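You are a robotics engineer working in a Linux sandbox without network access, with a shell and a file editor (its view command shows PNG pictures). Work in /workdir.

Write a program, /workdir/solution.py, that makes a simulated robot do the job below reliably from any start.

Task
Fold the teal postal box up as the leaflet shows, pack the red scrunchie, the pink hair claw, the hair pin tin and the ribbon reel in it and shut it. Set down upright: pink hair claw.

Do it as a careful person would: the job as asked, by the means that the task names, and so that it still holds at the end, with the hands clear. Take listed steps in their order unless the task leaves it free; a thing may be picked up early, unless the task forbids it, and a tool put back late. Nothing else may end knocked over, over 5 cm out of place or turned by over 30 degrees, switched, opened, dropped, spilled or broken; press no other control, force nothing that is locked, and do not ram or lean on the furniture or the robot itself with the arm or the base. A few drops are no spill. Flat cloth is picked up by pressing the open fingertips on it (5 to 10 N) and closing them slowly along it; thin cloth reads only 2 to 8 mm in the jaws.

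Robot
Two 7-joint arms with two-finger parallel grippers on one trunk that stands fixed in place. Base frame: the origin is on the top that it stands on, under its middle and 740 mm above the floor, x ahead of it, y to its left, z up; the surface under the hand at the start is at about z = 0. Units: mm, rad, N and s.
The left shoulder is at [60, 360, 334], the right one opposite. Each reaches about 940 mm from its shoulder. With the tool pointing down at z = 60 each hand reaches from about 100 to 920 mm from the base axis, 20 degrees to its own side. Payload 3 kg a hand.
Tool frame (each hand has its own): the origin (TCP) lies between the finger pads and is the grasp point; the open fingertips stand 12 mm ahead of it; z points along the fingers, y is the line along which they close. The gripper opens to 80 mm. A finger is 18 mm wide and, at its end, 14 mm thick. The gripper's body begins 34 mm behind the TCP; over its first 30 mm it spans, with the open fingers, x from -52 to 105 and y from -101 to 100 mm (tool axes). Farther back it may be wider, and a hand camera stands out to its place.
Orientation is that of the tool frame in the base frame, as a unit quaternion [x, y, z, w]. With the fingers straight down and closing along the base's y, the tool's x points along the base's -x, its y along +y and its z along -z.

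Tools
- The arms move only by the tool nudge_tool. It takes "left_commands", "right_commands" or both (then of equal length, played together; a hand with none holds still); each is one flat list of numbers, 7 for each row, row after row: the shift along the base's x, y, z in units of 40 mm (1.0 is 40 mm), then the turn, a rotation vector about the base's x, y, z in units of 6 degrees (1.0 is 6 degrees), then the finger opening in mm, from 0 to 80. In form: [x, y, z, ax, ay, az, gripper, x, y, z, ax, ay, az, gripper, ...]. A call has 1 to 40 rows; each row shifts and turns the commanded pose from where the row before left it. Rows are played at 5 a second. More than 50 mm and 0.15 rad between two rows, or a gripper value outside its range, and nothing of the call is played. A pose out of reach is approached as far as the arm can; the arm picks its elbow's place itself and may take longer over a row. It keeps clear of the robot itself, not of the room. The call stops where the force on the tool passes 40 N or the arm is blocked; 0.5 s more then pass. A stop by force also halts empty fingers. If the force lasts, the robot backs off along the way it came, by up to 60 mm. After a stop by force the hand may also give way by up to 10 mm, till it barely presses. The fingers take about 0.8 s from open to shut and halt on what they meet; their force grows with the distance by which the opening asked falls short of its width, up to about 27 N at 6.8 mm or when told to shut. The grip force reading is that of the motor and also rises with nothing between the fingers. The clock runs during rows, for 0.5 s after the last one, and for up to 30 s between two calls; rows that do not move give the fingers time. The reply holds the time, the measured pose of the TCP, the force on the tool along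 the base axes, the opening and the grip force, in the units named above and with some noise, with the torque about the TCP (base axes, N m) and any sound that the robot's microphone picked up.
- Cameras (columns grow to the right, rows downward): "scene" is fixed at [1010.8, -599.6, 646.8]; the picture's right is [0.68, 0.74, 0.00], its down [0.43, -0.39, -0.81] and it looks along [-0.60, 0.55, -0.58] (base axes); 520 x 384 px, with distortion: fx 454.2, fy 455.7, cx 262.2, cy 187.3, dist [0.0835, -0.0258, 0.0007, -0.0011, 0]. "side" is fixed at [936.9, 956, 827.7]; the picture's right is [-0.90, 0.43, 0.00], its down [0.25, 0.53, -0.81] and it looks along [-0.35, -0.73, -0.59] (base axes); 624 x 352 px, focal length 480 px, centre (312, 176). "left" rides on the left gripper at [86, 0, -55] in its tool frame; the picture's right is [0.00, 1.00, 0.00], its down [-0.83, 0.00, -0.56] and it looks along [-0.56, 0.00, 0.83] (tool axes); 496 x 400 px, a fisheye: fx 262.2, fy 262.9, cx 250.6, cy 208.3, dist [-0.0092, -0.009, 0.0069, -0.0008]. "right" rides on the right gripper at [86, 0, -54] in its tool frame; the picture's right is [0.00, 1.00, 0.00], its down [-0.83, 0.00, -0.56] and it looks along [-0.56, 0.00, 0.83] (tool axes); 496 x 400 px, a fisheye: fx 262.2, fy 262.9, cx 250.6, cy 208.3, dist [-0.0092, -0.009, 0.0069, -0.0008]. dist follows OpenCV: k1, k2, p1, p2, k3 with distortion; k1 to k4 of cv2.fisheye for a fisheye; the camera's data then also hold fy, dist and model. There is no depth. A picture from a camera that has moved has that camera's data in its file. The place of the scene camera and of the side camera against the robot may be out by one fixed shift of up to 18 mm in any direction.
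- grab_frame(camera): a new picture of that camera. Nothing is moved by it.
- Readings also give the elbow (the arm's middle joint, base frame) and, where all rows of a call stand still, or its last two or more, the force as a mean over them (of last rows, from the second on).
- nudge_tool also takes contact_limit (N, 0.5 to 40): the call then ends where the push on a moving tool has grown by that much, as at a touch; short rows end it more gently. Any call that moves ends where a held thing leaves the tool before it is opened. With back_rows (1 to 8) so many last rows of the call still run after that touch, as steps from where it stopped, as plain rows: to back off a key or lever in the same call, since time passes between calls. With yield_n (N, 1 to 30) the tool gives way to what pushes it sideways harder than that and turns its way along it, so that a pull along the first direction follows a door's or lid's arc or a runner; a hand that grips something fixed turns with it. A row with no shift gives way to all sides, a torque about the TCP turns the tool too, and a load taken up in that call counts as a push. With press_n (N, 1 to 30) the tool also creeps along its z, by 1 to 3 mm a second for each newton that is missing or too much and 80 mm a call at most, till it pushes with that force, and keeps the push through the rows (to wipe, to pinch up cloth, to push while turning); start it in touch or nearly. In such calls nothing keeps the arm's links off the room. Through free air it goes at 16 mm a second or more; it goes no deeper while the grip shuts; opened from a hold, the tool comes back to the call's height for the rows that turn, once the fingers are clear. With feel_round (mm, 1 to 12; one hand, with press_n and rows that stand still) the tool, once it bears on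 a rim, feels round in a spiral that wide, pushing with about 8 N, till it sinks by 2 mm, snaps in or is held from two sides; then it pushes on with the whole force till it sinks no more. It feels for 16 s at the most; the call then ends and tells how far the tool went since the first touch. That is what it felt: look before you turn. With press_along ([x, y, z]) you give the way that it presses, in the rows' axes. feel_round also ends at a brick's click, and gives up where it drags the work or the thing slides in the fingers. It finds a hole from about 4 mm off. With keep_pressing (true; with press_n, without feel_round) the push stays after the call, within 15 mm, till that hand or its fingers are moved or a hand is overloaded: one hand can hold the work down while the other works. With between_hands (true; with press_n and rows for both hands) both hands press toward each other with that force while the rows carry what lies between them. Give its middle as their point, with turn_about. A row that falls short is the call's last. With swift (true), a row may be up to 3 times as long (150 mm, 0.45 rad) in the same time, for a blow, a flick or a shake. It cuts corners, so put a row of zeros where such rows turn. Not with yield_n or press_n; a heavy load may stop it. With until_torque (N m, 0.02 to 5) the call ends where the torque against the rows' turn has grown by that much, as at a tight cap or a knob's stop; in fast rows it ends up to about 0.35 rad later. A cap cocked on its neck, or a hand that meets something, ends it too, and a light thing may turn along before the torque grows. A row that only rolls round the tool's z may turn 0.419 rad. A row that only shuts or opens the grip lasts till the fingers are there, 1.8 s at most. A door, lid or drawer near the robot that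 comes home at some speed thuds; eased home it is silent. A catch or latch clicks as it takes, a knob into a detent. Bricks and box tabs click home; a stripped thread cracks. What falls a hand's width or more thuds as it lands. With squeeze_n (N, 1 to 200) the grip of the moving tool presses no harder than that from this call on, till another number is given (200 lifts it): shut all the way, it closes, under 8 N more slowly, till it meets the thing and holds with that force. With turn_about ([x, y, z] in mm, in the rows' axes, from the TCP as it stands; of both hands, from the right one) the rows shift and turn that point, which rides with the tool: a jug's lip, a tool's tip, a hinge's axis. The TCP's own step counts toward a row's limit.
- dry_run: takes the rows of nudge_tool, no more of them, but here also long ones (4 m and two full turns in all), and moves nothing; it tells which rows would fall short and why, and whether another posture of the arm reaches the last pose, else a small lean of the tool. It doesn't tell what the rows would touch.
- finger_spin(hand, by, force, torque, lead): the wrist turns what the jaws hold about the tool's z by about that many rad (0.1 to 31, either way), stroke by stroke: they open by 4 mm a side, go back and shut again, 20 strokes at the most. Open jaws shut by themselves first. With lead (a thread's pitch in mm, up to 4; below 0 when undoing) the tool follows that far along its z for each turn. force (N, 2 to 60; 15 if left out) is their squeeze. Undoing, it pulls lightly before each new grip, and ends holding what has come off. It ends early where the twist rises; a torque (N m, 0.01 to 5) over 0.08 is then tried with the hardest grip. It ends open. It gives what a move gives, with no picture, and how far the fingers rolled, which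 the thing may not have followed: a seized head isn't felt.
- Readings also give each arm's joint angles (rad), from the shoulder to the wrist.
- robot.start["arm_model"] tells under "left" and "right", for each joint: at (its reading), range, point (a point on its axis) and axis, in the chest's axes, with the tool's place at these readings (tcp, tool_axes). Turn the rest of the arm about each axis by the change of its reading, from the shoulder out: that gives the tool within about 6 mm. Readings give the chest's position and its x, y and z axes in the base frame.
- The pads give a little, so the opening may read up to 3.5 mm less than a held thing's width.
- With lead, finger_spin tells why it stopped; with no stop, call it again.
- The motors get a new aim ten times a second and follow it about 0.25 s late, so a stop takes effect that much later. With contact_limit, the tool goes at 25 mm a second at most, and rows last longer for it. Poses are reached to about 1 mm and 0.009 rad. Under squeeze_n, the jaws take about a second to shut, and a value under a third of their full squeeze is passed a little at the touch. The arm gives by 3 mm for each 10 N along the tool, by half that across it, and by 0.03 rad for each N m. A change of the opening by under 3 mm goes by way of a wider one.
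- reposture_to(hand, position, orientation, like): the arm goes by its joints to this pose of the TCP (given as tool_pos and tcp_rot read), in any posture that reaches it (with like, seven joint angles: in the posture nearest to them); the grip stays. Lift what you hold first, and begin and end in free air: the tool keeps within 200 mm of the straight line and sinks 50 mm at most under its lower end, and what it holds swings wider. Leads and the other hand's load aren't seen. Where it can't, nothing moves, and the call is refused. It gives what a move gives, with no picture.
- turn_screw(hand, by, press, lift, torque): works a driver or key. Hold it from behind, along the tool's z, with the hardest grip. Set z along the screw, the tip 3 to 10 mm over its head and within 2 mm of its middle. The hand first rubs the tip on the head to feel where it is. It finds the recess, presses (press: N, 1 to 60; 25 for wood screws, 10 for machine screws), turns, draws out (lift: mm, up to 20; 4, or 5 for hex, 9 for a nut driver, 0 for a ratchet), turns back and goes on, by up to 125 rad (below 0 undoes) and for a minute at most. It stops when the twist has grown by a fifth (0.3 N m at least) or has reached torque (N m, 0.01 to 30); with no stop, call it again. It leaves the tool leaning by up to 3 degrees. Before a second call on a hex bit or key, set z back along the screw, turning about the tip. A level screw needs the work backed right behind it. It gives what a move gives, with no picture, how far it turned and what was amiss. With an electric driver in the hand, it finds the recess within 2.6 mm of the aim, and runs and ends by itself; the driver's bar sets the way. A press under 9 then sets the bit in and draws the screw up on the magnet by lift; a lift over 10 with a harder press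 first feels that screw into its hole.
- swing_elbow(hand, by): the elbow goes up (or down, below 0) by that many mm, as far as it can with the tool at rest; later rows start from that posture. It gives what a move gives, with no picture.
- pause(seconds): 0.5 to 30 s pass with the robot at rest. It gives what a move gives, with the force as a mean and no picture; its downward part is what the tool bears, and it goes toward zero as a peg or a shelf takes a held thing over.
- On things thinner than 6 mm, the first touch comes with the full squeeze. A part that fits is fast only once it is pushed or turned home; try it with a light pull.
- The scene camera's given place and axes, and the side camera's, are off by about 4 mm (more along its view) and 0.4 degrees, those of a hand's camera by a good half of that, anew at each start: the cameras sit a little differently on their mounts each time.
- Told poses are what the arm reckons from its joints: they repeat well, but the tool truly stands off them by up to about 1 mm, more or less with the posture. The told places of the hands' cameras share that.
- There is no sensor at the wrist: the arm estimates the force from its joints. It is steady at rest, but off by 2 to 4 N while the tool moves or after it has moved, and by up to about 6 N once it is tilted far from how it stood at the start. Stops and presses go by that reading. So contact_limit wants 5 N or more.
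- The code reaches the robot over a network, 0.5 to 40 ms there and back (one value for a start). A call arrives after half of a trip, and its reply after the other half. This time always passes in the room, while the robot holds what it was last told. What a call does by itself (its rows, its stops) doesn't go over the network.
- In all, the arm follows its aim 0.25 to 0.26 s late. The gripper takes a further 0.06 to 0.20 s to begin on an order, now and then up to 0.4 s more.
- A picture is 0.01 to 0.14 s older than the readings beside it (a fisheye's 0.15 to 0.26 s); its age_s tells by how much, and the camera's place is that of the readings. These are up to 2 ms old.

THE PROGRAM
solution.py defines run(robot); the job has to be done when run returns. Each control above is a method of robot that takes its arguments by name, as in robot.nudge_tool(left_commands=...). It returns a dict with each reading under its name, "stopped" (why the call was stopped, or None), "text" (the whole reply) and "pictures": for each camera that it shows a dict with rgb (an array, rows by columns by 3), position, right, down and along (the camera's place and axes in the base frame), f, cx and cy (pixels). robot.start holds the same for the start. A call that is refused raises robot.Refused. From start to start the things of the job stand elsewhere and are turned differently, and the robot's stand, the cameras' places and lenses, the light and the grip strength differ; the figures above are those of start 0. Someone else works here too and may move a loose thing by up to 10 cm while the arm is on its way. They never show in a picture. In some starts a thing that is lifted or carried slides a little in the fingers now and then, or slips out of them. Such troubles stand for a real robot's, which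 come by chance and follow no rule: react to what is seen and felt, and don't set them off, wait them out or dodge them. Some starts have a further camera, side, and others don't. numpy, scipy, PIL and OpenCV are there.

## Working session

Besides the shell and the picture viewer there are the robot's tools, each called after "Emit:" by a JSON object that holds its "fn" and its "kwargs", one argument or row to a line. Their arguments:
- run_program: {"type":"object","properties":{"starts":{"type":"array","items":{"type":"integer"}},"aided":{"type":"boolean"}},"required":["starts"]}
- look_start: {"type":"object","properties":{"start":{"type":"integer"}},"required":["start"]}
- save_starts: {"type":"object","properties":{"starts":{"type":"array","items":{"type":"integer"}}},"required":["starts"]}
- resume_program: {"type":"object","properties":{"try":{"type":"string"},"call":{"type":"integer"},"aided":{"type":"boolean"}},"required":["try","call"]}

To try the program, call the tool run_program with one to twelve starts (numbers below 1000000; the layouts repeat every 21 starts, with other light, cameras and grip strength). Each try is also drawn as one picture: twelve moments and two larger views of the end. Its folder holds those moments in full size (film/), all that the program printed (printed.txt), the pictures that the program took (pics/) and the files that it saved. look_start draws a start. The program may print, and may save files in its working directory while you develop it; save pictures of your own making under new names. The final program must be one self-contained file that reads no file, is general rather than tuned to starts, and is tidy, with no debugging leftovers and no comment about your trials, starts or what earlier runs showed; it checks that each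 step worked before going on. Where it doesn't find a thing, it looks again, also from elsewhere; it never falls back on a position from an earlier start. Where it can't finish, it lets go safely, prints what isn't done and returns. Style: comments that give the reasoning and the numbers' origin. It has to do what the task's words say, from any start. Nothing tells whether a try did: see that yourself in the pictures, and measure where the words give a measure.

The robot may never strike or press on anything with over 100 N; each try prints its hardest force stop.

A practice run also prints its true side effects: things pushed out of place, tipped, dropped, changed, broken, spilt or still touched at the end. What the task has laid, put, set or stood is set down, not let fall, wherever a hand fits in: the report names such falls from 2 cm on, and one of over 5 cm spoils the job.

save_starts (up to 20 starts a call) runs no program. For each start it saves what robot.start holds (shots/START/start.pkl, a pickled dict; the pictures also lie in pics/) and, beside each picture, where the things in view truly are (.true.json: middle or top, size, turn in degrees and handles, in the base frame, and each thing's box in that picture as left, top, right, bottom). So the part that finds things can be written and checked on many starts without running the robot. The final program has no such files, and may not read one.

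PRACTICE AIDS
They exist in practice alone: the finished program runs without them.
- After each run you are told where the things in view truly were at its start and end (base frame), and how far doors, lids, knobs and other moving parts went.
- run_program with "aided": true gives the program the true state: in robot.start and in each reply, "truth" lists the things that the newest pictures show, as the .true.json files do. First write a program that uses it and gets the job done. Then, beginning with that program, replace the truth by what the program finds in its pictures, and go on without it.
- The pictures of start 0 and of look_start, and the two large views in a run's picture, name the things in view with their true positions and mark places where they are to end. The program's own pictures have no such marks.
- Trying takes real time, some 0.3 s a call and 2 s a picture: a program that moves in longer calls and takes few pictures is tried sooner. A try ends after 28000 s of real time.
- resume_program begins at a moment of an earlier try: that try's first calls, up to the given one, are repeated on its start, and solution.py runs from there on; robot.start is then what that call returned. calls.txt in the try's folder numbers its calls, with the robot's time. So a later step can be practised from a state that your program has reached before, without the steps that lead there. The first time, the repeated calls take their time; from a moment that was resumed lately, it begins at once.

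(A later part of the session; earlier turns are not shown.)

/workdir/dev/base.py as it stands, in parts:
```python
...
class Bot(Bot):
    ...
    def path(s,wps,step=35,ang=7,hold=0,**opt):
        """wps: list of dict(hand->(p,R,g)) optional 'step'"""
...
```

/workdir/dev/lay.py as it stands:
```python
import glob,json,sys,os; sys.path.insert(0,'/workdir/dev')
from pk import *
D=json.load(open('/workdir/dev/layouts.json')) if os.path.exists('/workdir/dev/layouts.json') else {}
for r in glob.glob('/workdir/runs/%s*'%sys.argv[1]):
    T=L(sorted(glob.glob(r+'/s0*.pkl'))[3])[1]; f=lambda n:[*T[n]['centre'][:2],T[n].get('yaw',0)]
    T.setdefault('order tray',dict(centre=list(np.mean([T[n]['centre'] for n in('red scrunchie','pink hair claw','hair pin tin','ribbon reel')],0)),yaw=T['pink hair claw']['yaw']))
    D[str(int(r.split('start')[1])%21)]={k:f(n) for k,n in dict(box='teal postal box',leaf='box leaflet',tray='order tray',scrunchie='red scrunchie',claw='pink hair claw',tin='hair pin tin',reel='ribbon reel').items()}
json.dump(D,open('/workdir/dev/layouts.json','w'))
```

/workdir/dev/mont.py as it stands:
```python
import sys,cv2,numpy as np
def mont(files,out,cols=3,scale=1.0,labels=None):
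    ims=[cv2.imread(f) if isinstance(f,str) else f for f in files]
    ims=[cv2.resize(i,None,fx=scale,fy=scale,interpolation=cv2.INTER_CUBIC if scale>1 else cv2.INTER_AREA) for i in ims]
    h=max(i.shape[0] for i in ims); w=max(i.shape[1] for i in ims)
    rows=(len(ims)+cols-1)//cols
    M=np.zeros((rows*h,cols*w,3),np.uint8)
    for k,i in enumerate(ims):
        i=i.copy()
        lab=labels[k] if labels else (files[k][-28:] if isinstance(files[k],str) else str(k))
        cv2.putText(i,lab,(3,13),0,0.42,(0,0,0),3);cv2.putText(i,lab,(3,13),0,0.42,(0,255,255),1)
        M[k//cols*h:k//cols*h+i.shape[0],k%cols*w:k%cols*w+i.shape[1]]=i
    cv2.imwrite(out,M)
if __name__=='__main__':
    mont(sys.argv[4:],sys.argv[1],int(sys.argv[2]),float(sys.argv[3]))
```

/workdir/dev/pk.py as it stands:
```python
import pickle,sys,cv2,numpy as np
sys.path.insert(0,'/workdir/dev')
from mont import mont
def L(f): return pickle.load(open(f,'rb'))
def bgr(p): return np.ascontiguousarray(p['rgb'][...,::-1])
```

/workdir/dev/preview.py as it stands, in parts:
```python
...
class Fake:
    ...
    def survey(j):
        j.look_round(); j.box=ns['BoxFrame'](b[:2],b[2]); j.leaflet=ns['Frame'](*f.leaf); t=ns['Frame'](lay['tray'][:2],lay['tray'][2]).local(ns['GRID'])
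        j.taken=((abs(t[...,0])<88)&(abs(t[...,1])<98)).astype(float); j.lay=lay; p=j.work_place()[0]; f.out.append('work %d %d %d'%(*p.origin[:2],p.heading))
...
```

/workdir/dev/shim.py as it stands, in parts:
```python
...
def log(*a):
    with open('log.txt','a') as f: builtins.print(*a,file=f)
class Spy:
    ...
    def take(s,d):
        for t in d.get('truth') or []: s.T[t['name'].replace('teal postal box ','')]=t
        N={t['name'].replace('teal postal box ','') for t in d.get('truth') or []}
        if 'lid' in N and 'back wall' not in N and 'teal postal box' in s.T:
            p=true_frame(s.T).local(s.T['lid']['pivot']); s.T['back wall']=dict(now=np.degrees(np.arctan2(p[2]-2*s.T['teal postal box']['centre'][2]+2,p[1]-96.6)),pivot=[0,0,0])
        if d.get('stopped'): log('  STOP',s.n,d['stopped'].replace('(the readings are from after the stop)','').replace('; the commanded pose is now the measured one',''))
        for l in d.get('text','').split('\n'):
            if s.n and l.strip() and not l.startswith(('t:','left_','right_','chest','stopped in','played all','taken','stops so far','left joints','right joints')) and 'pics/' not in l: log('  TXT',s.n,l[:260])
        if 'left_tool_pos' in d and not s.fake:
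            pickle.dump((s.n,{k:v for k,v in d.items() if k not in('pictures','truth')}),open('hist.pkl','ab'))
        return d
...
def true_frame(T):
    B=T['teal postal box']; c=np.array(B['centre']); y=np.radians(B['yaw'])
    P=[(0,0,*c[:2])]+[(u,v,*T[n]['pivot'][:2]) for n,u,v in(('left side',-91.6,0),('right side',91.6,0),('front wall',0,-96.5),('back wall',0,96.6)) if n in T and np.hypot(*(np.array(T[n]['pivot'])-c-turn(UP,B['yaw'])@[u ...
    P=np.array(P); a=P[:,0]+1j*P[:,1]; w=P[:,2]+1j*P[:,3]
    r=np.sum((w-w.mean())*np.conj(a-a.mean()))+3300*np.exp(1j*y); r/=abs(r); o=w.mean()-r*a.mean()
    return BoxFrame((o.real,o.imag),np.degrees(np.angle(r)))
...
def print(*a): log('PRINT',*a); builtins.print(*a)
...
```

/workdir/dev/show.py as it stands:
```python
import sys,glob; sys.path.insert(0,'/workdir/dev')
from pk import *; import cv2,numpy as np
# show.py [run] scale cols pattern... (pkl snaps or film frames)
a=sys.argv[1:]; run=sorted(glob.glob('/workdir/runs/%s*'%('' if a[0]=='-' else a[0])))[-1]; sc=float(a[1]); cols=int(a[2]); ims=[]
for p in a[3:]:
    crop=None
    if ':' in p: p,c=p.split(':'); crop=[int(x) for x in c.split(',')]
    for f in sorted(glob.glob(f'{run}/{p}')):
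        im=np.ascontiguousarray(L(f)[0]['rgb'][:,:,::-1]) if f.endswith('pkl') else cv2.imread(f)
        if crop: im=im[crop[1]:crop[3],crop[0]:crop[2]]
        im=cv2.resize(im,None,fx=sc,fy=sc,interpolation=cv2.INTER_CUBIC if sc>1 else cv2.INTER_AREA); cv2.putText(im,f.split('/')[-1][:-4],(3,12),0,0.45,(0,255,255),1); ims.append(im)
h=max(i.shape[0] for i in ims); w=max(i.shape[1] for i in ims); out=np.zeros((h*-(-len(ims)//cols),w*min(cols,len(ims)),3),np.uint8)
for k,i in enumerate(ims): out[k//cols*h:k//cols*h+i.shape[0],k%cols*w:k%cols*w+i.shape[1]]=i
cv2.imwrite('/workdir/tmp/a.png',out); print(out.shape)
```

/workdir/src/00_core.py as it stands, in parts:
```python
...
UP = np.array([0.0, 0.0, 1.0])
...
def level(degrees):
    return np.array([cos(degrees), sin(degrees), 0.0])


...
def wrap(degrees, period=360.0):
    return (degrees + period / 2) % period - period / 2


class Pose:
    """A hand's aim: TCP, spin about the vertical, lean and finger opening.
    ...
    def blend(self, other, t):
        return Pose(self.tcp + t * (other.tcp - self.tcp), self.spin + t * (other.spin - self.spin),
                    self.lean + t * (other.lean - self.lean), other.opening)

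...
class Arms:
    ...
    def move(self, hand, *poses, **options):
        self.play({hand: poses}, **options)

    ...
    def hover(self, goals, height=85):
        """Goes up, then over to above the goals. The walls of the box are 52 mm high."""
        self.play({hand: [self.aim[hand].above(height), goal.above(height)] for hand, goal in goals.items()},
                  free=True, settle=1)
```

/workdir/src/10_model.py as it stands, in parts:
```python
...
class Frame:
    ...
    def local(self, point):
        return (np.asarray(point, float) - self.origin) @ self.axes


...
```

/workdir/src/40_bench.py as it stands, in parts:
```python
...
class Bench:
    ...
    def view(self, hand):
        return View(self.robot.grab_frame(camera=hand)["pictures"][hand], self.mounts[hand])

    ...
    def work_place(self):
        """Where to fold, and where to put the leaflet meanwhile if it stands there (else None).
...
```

Emit:
{"fn": "run_program", "kwargs": {
  "starts": [2,1,6],
  "aided": true
}}

```text
start 2: the program ran to its end; ended at 30 s after 56 calls; force stops 0; side effects: none; picture: runs/072_start2/film.png
truly, at the start (base frame, mm): teal postal box middle [70.0, -178.0, 2.0], turned 177.0 degrees; red scrunchie middle [102.0, 140.0, 14.0], its own corners [[78.0, 154.0, 14.0], [85.0, 118.0, 13.0], [128.0, 125.0, 13.0], [123.0, 159.0, 14.0]], 71% lying open; teal postal box inside top [70.0, -179.0, 3.0], turned 177.0 degrees; pink hair claw middle [93.0, 221.0, 19.0], turned -83.0 degrees; hair pin tin middle [182.0, 232.0, 14.0], turned -83.0 degrees; ribbon reel middle [192.0, 150.0, 15.0], turned -83.0 degrees; box leaflet middle [470.0, -99.0, 133.0], turned -98.0 degrees
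truly, at the end (base frame, mm): teal postal box middle [70.0, -178.0, 2.0], turned 177.0 degrees; red scrunchie middle [102.0, 140.0, 14.0], its own corners [[78.0, 154.0, 14.0], [85.0, 118.0, 13.0], [128.0, 125.0, 13.0], [123.0, 159.0, 14.0]], 71% lying open; teal postal box inside top [70.0, -179.0, 3.0], turned 177.0 degrees; pink hair claw middle [93.0, 221.0, 19.0], turned -83.0 degrees; hair pin tin middle [182.0, 232.0, 14.0], turned -83.0 degrees; ribbon reel middle [192.0, 150.0, 15.0], turned -83.0 degrees; box leaflet middle [470.0, -99.0, 133.0], turned -98.0 degrees; teal postal box left front ear middle [193.0, -62.0, 2.0], turned to -0.0 degrees (shut 90.0, open 0.0); teal postal box left side middle [186.0, -184.0, 2.0], turned to 0.0 degrees (shut 90.0, open 0.0); teal postal box inner wall middle [80.0, -1.0, 2.0], turned to 0.0 degrees (shut 90.0, open 0.0); teal postal box wall top middle [79.0, -29.0, 2.0], turned to -0.0 degrees (shut 90.0, open 0.0); order tray middle [142.0, 186.0, 6.0], turned -83.0 degrees; teal postal box front wall middle [77.0, -57.0, 2.0], turned to -0.0 degrees (shut 90.0, open 0.0); teal postal box left back ear middle [179.0, -305.0, 2.0], turned to 0.0 degrees (shut 90.0, open 0.0); teal postal box right front ear middle [-39.0, -49.0, 2.0], turned to -0.0 degrees (shut 90.0, open 0.0); teal postal box back wall middle [63.0, -299.0, 2.0], turned to -0.0 degrees (shut 90.0, open 0.0)
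truly, parts that move: teal postal box left lid wing turns from 90 (shut) to 0 (open) degrees: 0 at the start, 0 to 0 on the way, 0 at the end; teal postal box left back ear turns from 90 (shut) to 0 (open) degrees: 0 at the start, 0 to 0 on the way, 0 at the end; teal postal box inner wall turns from 90 (shut) to 0 (open) degrees: 0 at the start, 0 to 0 on the way, 0 at the end; teal postal box wall top turns from 90 (shut) to 0 (open) degrees: -0 at the start, -0 to -0 on the way, -0 at the end; teal postal box front wall turns from 90 (shut) to 0 (open) degrees: -0 at the start, -0 to -0 on the way, -0 at the end; teal postal box left front ear turns from 90 (shut) to 0 (open) degrees: -0 at the start, -0 to -0 on the way, -0 at the end; teal postal box left side turns from 90 (shut) to 0 (open) degrees: 0 at the start, 0 to 0 on the way, 0 at the end; teal postal box right front ear turns from 90 (shut) to 0 (open) degrees: -0 at the start, -0 to -0 on the way, -0 at the end

start 1: the program ran to its end; ended at 26 s after 18 calls; force stops 0; side effects: none; picture: runs/072_start1/film.png
truly, at the start (base frame, mm): teal postal box middle [465.0, 89.0, 2.0], turned -25.0 degrees; red scrunchie middle [494.0, -219.0, 14.0], its own corners [[517.0, -236.0, 14.0], [514.0, -200.0, 13.0], [471.0, -202.0, 13.0], [471.0, -235.0, 14.0]], 71% lying open; teal postal box inside top [466.0, 90.0, 3.0], turned -25.0 degrees; pink hair claw middle [493.0, -301.0, 19.0], turned 89.0 degrees; hair pin tin middle [403.0, -300.0, 14.0], turned 89.0 degrees; ribbon reel middle [404.0, -218.0, 15.0], turned 89.0 degrees; teal postal box right side middle [571.0, 40.0, 2.0], turned to 0.0 degrees (shut 90.0, open 0.0); teal postal box right front ear middle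 [519.0, -71.0, 2.0], turned to -0.0 degrees (shut 90.0, open 0.0); teal postal box right back ear middle [621.0, 149.0, 2.0], turned to 0.0 degrees (shut 90.0, open 0.0); order tray middle [449.0, -260.0, 6.0], turned 89.0 degrees; teal postal box front wall middle [414.0, -21.0, 2.0], turned to -0.0 degrees (shut 90.0, open 0.0); teal postal box back wall middle [516.0, 199.0, 2.0], turned to -0.0 degrees (shut 90.0, open 0.0); teal postal box wall top middle [402.0, -47.0, 2.0], turned to -0.0 degrees (shut 90.0, open 0.0); teal postal box inner wall middle [391.0, -72.0, 2.0], turned to 0.0 degrees (shut 90.0, open 0.0); teal postal box right lid wing middle [663.0, 262.0, 2.0], turned to 0.0 degrees (shut 90.0, open 0.0); teal postal box lid middle [565.0, 304.0, 2.0], turned to 0.0 degrees (shut 90.0, open 0.0)
truly, at the end (base frame, mm): teal postal box middle [465.0, 89.0, 2.0], turned -25.0 degrees; red scrunchie middle [494.0, -219.0, 14.0], its own corners [[517.0, -236.0, 14.0], [514.0, -200.0, 13.0], [471.0, -202.0, 13.0], [471.0, -235.0, 14.0]], 71% lying open; teal postal box inside top [466.0, 90.0, 3.0], turned -25.0 degrees; pink hair claw middle [493.0, -301.0, 19.0], turned 89.0 degrees; hair pin tin middle [403.0, -300.0, 14.0], turned 89.0 degrees; ribbon reel middle [404.0, -218.0, 15.0], turned 89.0 degrees; order tray middle [449.0, -260.0, 6.0], turned 89.0 degrees; teal postal box inner wall middle [391.0, -72.0, 2.0], turned to 0.0 degrees (shut 90.0, open 0.0); teal postal box wall top middle [402.0, -47.0, 2.0], turned to -0.0 degrees (shut 90.0, open 0.0); teal postal box right front ear middle [519.0, -71.0, 2.0], turned to -0.0 degrees (shut 90.0, open 0.0); teal postal box front wall middle [414.0, -21.0, 2.0], turned to -0.0 degrees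 (shut 90.0, open 0.0); teal postal box left front ear middle [308.0, 26.0, 2.0], turned to -0.0 degrees (shut 90.0, open 0.0); teal postal box right side middle [571.0, 40.0, 2.0], turned to 0.0 degrees (shut 90.0, open 0.0); teal scrunchie middle [365.0, 508.0, 14.0], its own corners [[377.0, 483.0, 15.0], [389.0, 525.0, 13.0], [345.0, 528.0, 13.0], [352.0, 482.0, 14.0]], 71% lying open; teal postal box left side middle [360.0, 138.0, 2.0], turned to 0.0 degrees (shut 90.0, open 0.0); box leaflet middle [167.0, 66.0, 133.0], turned 93.0 degrees
truly, parts that move: teal postal box right side turns from 90 (shut) to 0 (open) degrees: 0 at the start, 0 to 0 on the way, 0 at the end; teal postal box right front ear turns from 90 (shut) to 0 (open) degrees: -0 at the start, -0 to -0 on the way, -0 at the end; teal postal box right back ear turns from 90 (shut) to 0 (open) degrees: 0 at the start, 0 to 0 on the way, 0 at the end; teal postal box front wall turns from 90 (shut) to 0 (open) degrees: -0 at the start, -0 to -0 on the way, -0 at the end; teal postal box back wall turns from 90 (shut) to 0 (open) degrees: -0 at the start, -0 to -0 on the way, -0 at the end; teal postal box wall top turns from 90 (shut) to 0 (open) degrees: -0 at the start, -0 to -0 on the way, -0 at the end; teal postal box inner wall turns from 90 (shut) to 0 (open) degrees: 0 at the start, 0 to 0 on the way, 0 at the end; teal postal box right lid wing turns from 90 (shut) to 0 (open) degrees: 0 at the start, 0 to 0 on the way, 0 at the end

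start 6: the program crashed; ended at 17 s after 8 calls; force stops 0; side effects: pressed on rack with the arm or base; picture: runs/072_start6/film.png
truly, at the start (base frame, mm): teal postal box middle [65.0, -174.0, 2.0], turned -175.0 degrees; red scrunchie middle [98.0, 132.0, 14.0], its own corners [[76.0, 148.0, 14.0], [79.0, 112.0, 13.0], [122.0, 114.0, 13.0], [121.0, 148.0, 14.0]], 72% lying open; teal postal box inside top [66.0, -176.0, 3.0], turned -175.0 degrees; pink hair claw middle [98.0, 214.0, 19.0], turned -90.0 degrees; hair pin tin middle [188.0, 214.0, 14.0], turned -90.0 degrees; ribbon reel middle [188.0, 132.0, 15.0], turned -90.0 degrees; box leaflet middle [408.0, -185.0, 133.0], turned -81.0 degrees
truly, at the end (base frame, mm): teal postal box middle [65.0, -174.0, 2.0], turned -175.0 degrees; red scrunchie middle [98.0, 132.0, 14.0], its own corners [[76.0, 148.0, 14.0], [79.0, 112.0, 13.0], [122.0, 114.0, 13.0], [121.0, 148.0, 14.0]], 72% lying open; teal postal box inside top [66.0, -176.0, 3.0], turned -175.0 degrees; pink hair claw middle [98.0, 214.0, 19.0], turned -90.0 degrees; hair pin tin middle [188.0, 214.0, 14.0], turned -90.0 degrees; ribbon reel middle [188.0, 132.0, 15.0], turned -90.0 degrees; order tray middle [143.0, 173.0, 6.0], turned -90.0 degrees; box leaflet middle [408.0, -185.0, 133.0], turned -81.0 degrees; teal postal box inner wall middle [49.0, 2.0, 2.0], turned to 0.0 degrees (shut 90.0, open 0.0); teal postal box left front ear middle [170.0, -41.0, 2.0], turned to -0.0 degrees (shut 90.0, open 0.0); teal postal box wall top middle [52.0, -26.0, 2.0], turned to -0.0 degrees (shut 90.0, open 0.0); teal scrunchie middle [235.0, -608.0, 14.0], its own corners [[223.0, -583.0, 15.0], [211.0,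 -625.0, 13.0], [255.0, -628.0, 13.0], [248.0, -582.0, 14.0]], 71% lying open; teal postal box left lid wing middle [194.0, -404.0, 2.0], turned to 0.0 degrees (shut 90.0, open 0.0); teal postal box front wall middle [54.0, -54.0, 2.0], turned to -0.0 degrees (shut 90.0, open 0.0); small dish middle [235.0, -650.0, 5.0], turned -90.0 degrees; satin scarf middle [483.0, -716.0, 19.0], its own corners [[442.0, -650.0, 0.0], [405.0, -783.0, 0.0], [609.0, -835.0, 5.0], [561.0, -606.0, 0.0]], 33% lying open
truly, parts that move: teal postal box left lid wing turns from 90 (shut) to 0 (open) degrees: 0 at the start, 0 to 0 on the way, 0 at the end; teal postal box left back ear turns from 90 (shut) to 0 (open) degrees: 0 at the start, 0 to 0 on the way, 0 at the end; teal postal box inner wall turns from 90 (shut) to 0 (open) degrees: 0 at the start, 0 to 0 on the way, 0 at the end; teal postal box left front ear turns from 90 (shut) to 0 (open) degrees: -0 at the start, -0 to -0 on the way, -0 at the end; teal postal box wall top turns from 90 (shut) to 0 (open) degrees: -0 at the start, -0 to -0 on the way, -0 at the end; teal postal box front wall turns from 90 (shut) to 0 (open) degrees: -0 at the start, -0 to -0 on the way, -0 at the end
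Traceback (most recent call last):
  File "solution.py", line 1085, in run
    a.hover({h:Pose(c*(1,1,0)+UP*170,spin,opening=80)},height=300)
    ~~~~~~~^^^^^^^^^^^^^^^^^^^^^^^^^^^^^^^^^^^^^^^^^^^^^^^^^^^^^^^
  File "solution.py", line 185, in hover
    self.play({hand: [self.aim[hand].above(height), goal.above(height)] for hand, goal in goals.items()},
    ~~~~~~~~~^^^^^^^^^^^^^^^^^^^^^^^^^^^^^^^^^^^^^^^^^^^^^^^^^^^^^^^^^^^^^^^^^^^^^^^^^^^^^^^^^^^^^^^^^^^^
  File "solution.py", line 169, in play
    raise Halted(ended[0])
<run_path>.Halted: stopped in row 16 (left hand): the arm was blocked (forearm on something outside); the commanded pose is now the measured one
```

```bash
cd /workdir && sh dev/log - 52 | cut -c1-200
```

```text
== 072_start1
  cal [465.9  91.6   0. ] 335.2 0.82 0.79 0.94 0.94 [ 1.6 -0.3 -6.2 -0.   0.2 -0.1] [-0.9 -2.5 -4.5  0.   0.  -0.2]
box err [-0.4  3.1  0. ] leaf [  -0.1    2.9 -133. ] -0.7209238268183924
work [503.4  77.3   0. ] 362.2790761731816 None
== 072_start2
  cal [  64.1 -182.3    0. ] 176.6 0.64 0.73 0.38 0.72 [ 0.7 -0.9 -3.2 -0.2  0.1  0.1] [-1.1 -2.5  0.9  0.3 -0.1  0.1]
box err [-5.7  4.6  0. ] leaf [  -3.2   -4.4 -133. ] -0.13734684357547167
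work [510. -50.   0.] 180.0 [510. 430.   0.]
left red scrunchie -180 left hand would fall short: row 2, 3, 4, 5 (row 2: joint 2, 4 at its end (1 is at the shoulder); short by 52.0 mm and 0.0 rad; another posture of 
left red scrunchie -135 left hand would fall short: row 2, 3, 4, 5 (row 2: joint 2, 4 at its end (1 is at the shoulder); short by 51.0 mm and 0.192 rad; another posture o
left red scrunchie -90 left hand would fall short: row 2, 3, 4, 5 (row 2: joint 2, 4 at its end (1 is at the shoulder); short by 51.0 mm and 0.384 rad; another posture of
left red scrunchie -45 left hand would fall short: row 2, 3, 4, 5 (row 2: joint 2, 4 at its end (1 is at the shoulder); short by 49.0 mm and 0.541 rad; another posture of
left red scrunchie 0 left hand would fall short: row 2, 3, 4, 5 (row 2: joint 2, 4 at its end (1 is at the shoulder); short by 49.0 mm and 0.733 rad; another posture of t
left red scrunchie 45 left hand would fall short: row 2, 3, 4, 5 (row 2: joint 2, 4 at its end (1 is at the shoulder); short by 50.0 mm and 0.925 rad; another posture of 
left pink hair claw -180 left hand would fall short: row 1, 2, 3, 4, 5 (row 1: joint 2, 4 at its end (1 is at the shoulder); short by 19.0 mm and 0.0 rad; no clear postur
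left pink hair claw -135 left hand would fall short: row 1, 2, 3, 4, 5 (row 1: joint 2, 4 at its end (1 is at the shoulder); short by 19.0 mm and 0.07 rad; no clear postu
left pink hair claw -90 left hand would fall short: row 1, 2, 3, 4, 5 (row 1: joint 2, 4 at its end (1 is at the shoulder); short by 19.0 mm and 0.14 rad; no clear postur
left pink hair claw -45 left hand would fall short: row 1, 2, 3, 4, 5 (row 1: joint 2, 4 at its end (1 is at the shoulder); short by 19.0 mm and 0.192 rad; no clear postu
left pink hair claw 0 left hand would fall short: row 1, 2, 3, 4, 5 (row 1: joint 2, 4 at its end (1 is at the shoulder); short by 19.0 mm and 0.279 rad; no clear posture
left pink hair claw 45 left hand would fall short: row 1, 2, 3, 4, 5 (row 1: joint 2, 4 at its end (1 is at the shoulder); short by 19.0 mm and 0.332 rad; no clear postur
left hair pin tin -180 left hand would fall short: row 2, 3, 4, 5 (row 2: joint 2, 4 at its end (1 is at the shoulder); short by 39.0 mm and 0.0 rad; another posture of t
left hair pin tin -135 left hand would fall short: row 2, 3, 4, 5 (row 2: joint 2, 4 at its end (1 is at the shoulder); short by 39.0 mm and 0.209 rad; no clear posture r
left hair pin tin -90 left hand would fall short: row 2, 3, 4, 5 (row 2: joint 2, 4 at its end (1 is at the shoulder); short by 39.0 mm and 0.401 rad; another posture of 
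left hair pin tin -45 left hand would fall short: row 2, 3, 4, 5 (row 2: joint 2, 4 at its end (1 is at the shoulder); short by 39.0 mm and 0.576 rad; no clear posture re
left hair pin tin 0 left hand would fall short: row 2, 3, 4, 5 (row 2: joint 2, 4 at its end (1 is at the shoulder); short by 39.0 mm and 0.803 rad; no clear posture reac
left hair pin tin 45 left hand would fall short: row 2, 3, 4, 5 (row 2: joint 2, 4 at its end (1 is at the shoulder); short by 39.0 mm and 0.977 rad; no clear posture rea
left ribbon reel -180 left hand would fall short: row 3, 4 (row 3: joint 2, 4 at its end (1 is at the shoulder); short by 24.0 mm and 0.0 rad; another posture of the arm 
left ribbon reel -135 left hand would fall short: row 3, 4 (row 3: joint 2, 4 at its end (1 is at the shoulder); short by 27.0 mm and 0.157 rad; another posture of the ar
left ribbon reel -90 left hand would fall short: row 3, 4 (row 3: joint 2, 4 at its end (1 is at the shoulder); short by 24.0 mm and 0.279 rad; another posture of the arm
left ribbon reel -45 left hand would fall short: row 3, 4 (row 3: joint 2, 4 at its end (1 is at the shoulder); short by 24.0 mm and 0.401 rad; another posture of the arm
left ribbon reel 0 left hand would fall short: row 3, 4 (row 3: joint 2, 4 at its end (1 is at the shoulder); short by 24.0 mm and 0.541 rad; another posture of the arm r
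left ribbon reel 45 left hand would fall short: row 3, 4 (row 3: joint 2, 4 at its end (1 is at the shoulder); short by 26.0 mm and 0.698 rad; another posture of the arm 
right red scrunchie 0 every row is in reach
right red scrunchie 45 every row is in reach
right red scrunchie 90 every row is in reach
right red scrunchie 135 every row is in reach
right red scrunchie 180 every row is in reach
right pink hair claw 0 right hand would fall short: row 4, 5 (row 4: the arm would meet the other arm; short by 74.0 mm and 0.332 rad; no clear posture reaches the last p
right pink hair claw 45 right hand would fall short: row 4, 5 (row 4: the arm would meet the other arm; short by 74.0 mm and 0.175 rad; no clear posture reaches the last 
right pink hair claw 90 right hand would fall short: row 4, 5 (row 4: the arm would meet the other arm; short by 75.0 mm and 0.0 rad; no clear posture reaches the last po
right pink hair claw 135 right hand would fall short: row 4, 5 (row 4: the arm would meet the other arm; short by 75.0 mm and 0.175 rad; no clear posture reaches the last
right pink hair claw 180 right hand would fall short: row 4, 5 (row 4: the arm would meet the other arm; short by 75.0 mm and 0.349 rad; no clear posture reaches the last
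right hair pin tin 0 every row is in reach
right hair pin tin 45 right hand would fall short: row 4, 5 (row 4: the arm would meet the robot's body; short by 35.0 mm and 0.087 rad; no clear posture reaches the last
right hair pin tin 90 every row is in reach
right hair pin tin 135 every row is in reach
right hair pin tin 180 right hand would fall short: row 5 (row 5: the arm would meet the robot's body; short by 25.0 mm and 0.0 rad; no clear posture reaches the last pos
right ribbon reel 0 every row is in reach
right ribbon reel 45 every row is in reach
right ribbon reel 90 every row is in reach
right ribbon reel 135 every row is in reach
right ribbon reel 180 every row is in reach
{'stopped': None, 'every row is in reach': '', 'pictures': {}}
== 072_start6
  TXT 1 head pan, tilt: [-0.122, 1.073]
  TXT 4 head pan, tilt: [-0.122, 1.073]
  cal [  60.7 -175.8    0. ] 185.3 0.66 0.76 0.35 0.70 [ 4.2 -0.5 -3.  -0.   0.2  0.2] [ 1.6  1.5 -2.4 -0.2  0.3 -0.2]
box err [-4.4  1.4  0. ] leaf [  -3.9   -2.2 -133. ] -0.9396099841912928
work [510. -50.   0.] 180.0 [510. 430.   0.]
  TXT 7 head pan, tilt: [-0.122, 1.073]
  STOP 8 stopped in row 16 (left hand): the arm was blocked (forearm on something outside)
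  TXT 8 the left forearm leant on something, up to 331 N
  TXT 8 head pan, tilt: [-0.122, 1.073]
  TXT 8 hardest press of base, trunk or arm so far: 328 N
```

View /workdir/runs/072_start6/film.png

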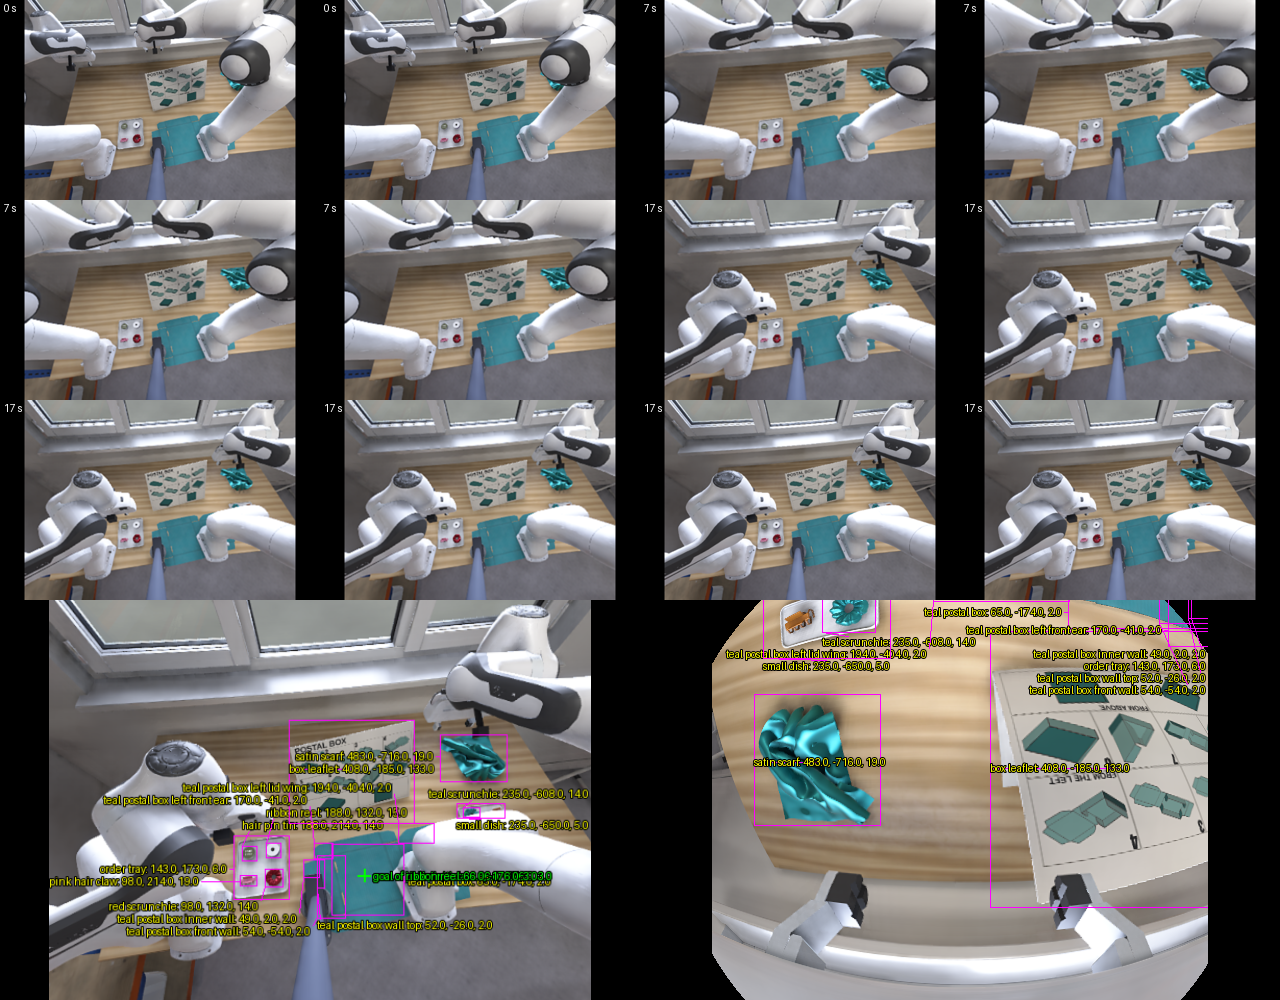

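```bash
cd /workdir && grep -E "claw (-180|0|90) " runs/072_start2/log.txt | cut -c1-340; python3 - <<'E'
import sys; sys.path.insert(0,'dev')
from pk import *
f=open('runs/072_start6/hist.pkl','rb')
while f.peek(1):
    n,d=pickle.load(f); print(n,d['left_tool_pos'],d['left_joint angles'],d['left_elbow'],d['left_force'])
E
```

```text
left pink hair claw -180 left hand would fall short: row 1, 2, 3, 4, 5 (row 1: joint 2, 4 at its end (1 is at the shoulder); short by 19.0 mm and 0.0 rad; no clear posture reaches the last pose from here)
left pink hair claw 0 left hand would fall short: row 1, 2, 3, 4, 5 (row 1: joint 2, 4 at its end (1 is at the shoulder); short by 19.0 mm and 0.279 rad; no clear posture reaches the last pose from here)
right pink hair claw 0 right hand would fall short: row 4, 5 (row 4: the arm would meet the other arm; short by 74.0 mm and 0.332 rad; no clear posture reaches the last pose from here)
right pink hair claw 90 right hand would fall short: row 4, 5 (row 4: the arm would meet the other arm; short by 75.0 mm and 0.0 rad; no clear posture reaches the last pose from here; it does with the tool turned by [0.367, 0.367, 0.0] rad about the base axes)
0 [519.3, 401.9, 294.8] [-0.103, -0.211, 0.012, 2.41, 0.002, 0.946, -0.093] [73.9, 360.2, 659.9] [0.0, 0.0, 0.0]
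1 [370.7, 199.8, 446.4] [0.08, -0.3, 0.23, 2.061, 0.239, 1.944, 0.302] [42.0, 342.0, 660.1] [0.3, 3.1, 0.8]
4 [520.7, 219.0, 427.0] [0.23, -0.099, 0.267, 1.958, -0.489, 1.585, -1.007] [102.0, 328.1, 656.1] [1.3, -0.9, -0.6]
7 [520.7, 219.4, 427.0] [0.229, -0.099, 0.267, 1.958, -0.489, 1.583, -1.007] [102.0, 328.1, 656.1] [0.3, -0.1, -0.8]
8 [160.9, 178.2, 311.3] [0.878, -1.211, 0.192, 2.986, 0.148, 1.403, -2.149] [-123.0, 556.1, 520.8] [0.4, -0.1, 0.0]
```

```bash
cd /workdir && ls runs/072_start1/*.pkl runs/072_start2/*.pkl | xargs -n1 basename | tr '\n' ' '; python3 dev/show.py 072_start1 1 3 's003*.pkl' 's01*.pkl'
```

```text
hist.pkl s002_left.pkl s003_right.pkl s005_left.pkl s006_right.pkl s010_right.pkl s012_right.pkl s014_right.pkl s016_right.pkl s018_right.pkl hist.pkl s002_left.pkl s003_right.pkl s005_left.pkl s006_right.pkl s010_left.pkl (800, 1488, 3)
```

View /workdir/tmp/a.png

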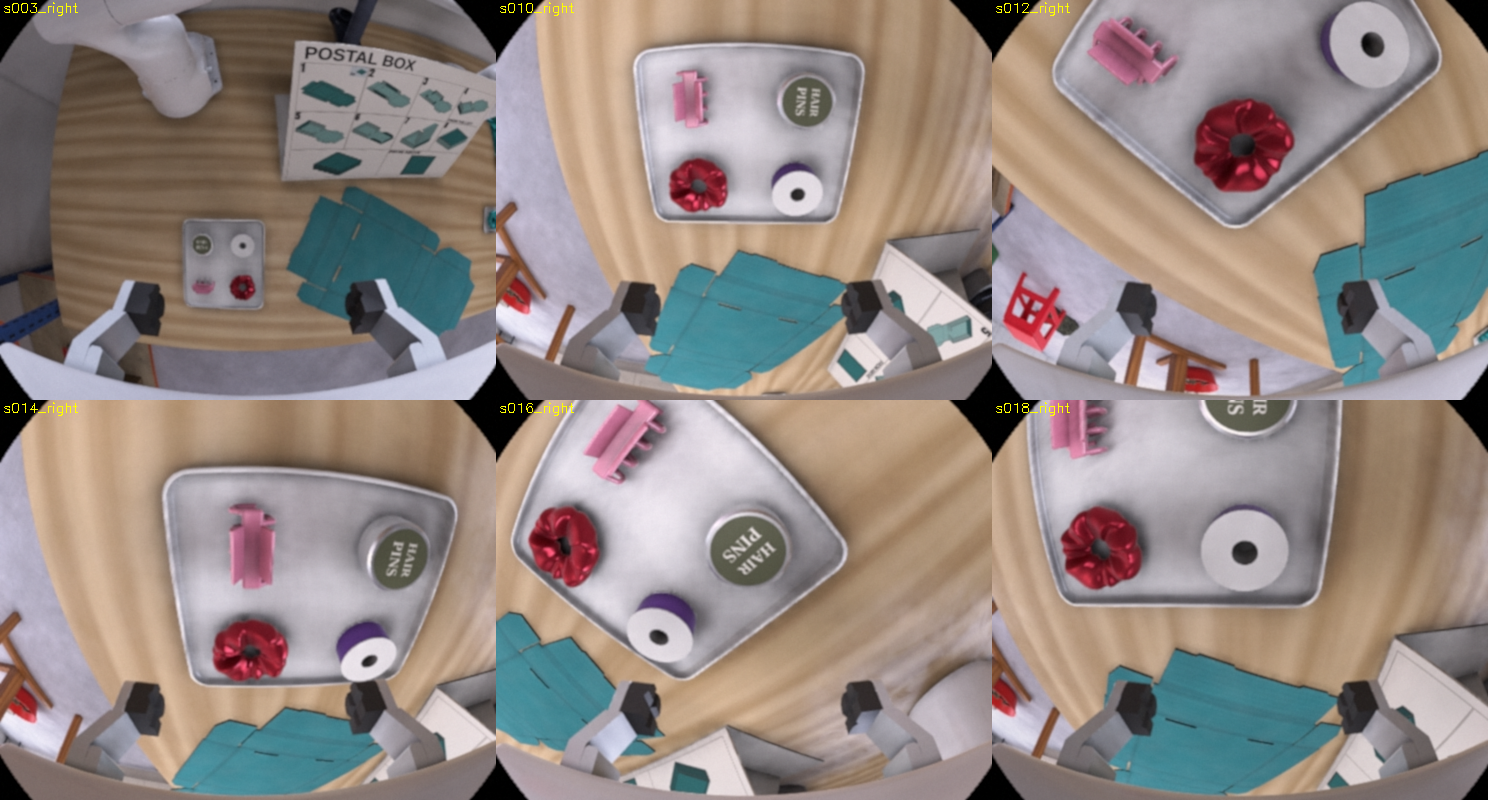

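```bash
cd /workdir && sed -i "s/'left joints','right joints'/'left joints','right joints','head pan'/" dev/shim.py && python3 dev/lay.py 072 && sh dev/mk <<'E'
    job.survey(); T=job.robot.T; G=('red scrunchie','pink hair claw','hair pin tin','ribbon reel')
    p,s=job.work_place()
    log('box err',true_frame(T).local(job.box.origin)[:2],'leaf',(job.leaflet.origin-T['box leaflet']['centre'])[:2],'%.1f'%wrap(job.leaflet.heading-T['box leaflet']['yaw']),'work',p.origin[:2],'%.0f'%p.heading,s and s.origin[:2])
    c=np.mean([T[n]['centre'] for n in G if n in T],0)*(1,1,0); h='right'
    a.hover({'left':Pose((480,420,330),0,opening=80)},height=300)
    P=Pose(c+UP*170+((20,-60,0) if c[1]>0 else (0,0,0)),90,opening=80)
    a.hover({h:P},height=300); a.move(h,P,free=True,settle=1); job.view(h)
    if c[1]<0:
        for n,sp in zip(G[:3],(45,T[G[1]]['yaw'],135)):
            p=np.array(T[n]['centre'])*(1,1,0)
            a.hover({h:Pose(p+UP*100+level(sp)*35,sp,opening=80)},height=60); job.view(h)
    else:
        p=np.array(T[G[1]]['centre'])*(1,1,0); y=T[G[1]]['yaw']+180
        for sp,ln in ((y,(0,-20)),(y,(0,-28)),(y+180,(0,-30)),(y+180,(0,-45)),(y-90,(28,0)),(y+90,(28,0)),(y-90,(40,0))):
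            P=[a.aim[h].blend(Pose(p+UP*70,sp,ln),t) for t in np.linspace(0,1,5)]+[Pose(p+UP*23,sp,ln)]
            rows=[float(x) for A,B in zip(P,P[1:]) for x in (*(B.tcp-A.tcp)/40,*Rotation.from_matrix(B.axes@A.axes.T).as_rotvec(degrees=True)/6,62)]
            d=robot.dry_run(right_commands=rows); log(sp,ln,d['text'].replace('right hand would fall short','')[:110])
E
```

```text
(no output)
```

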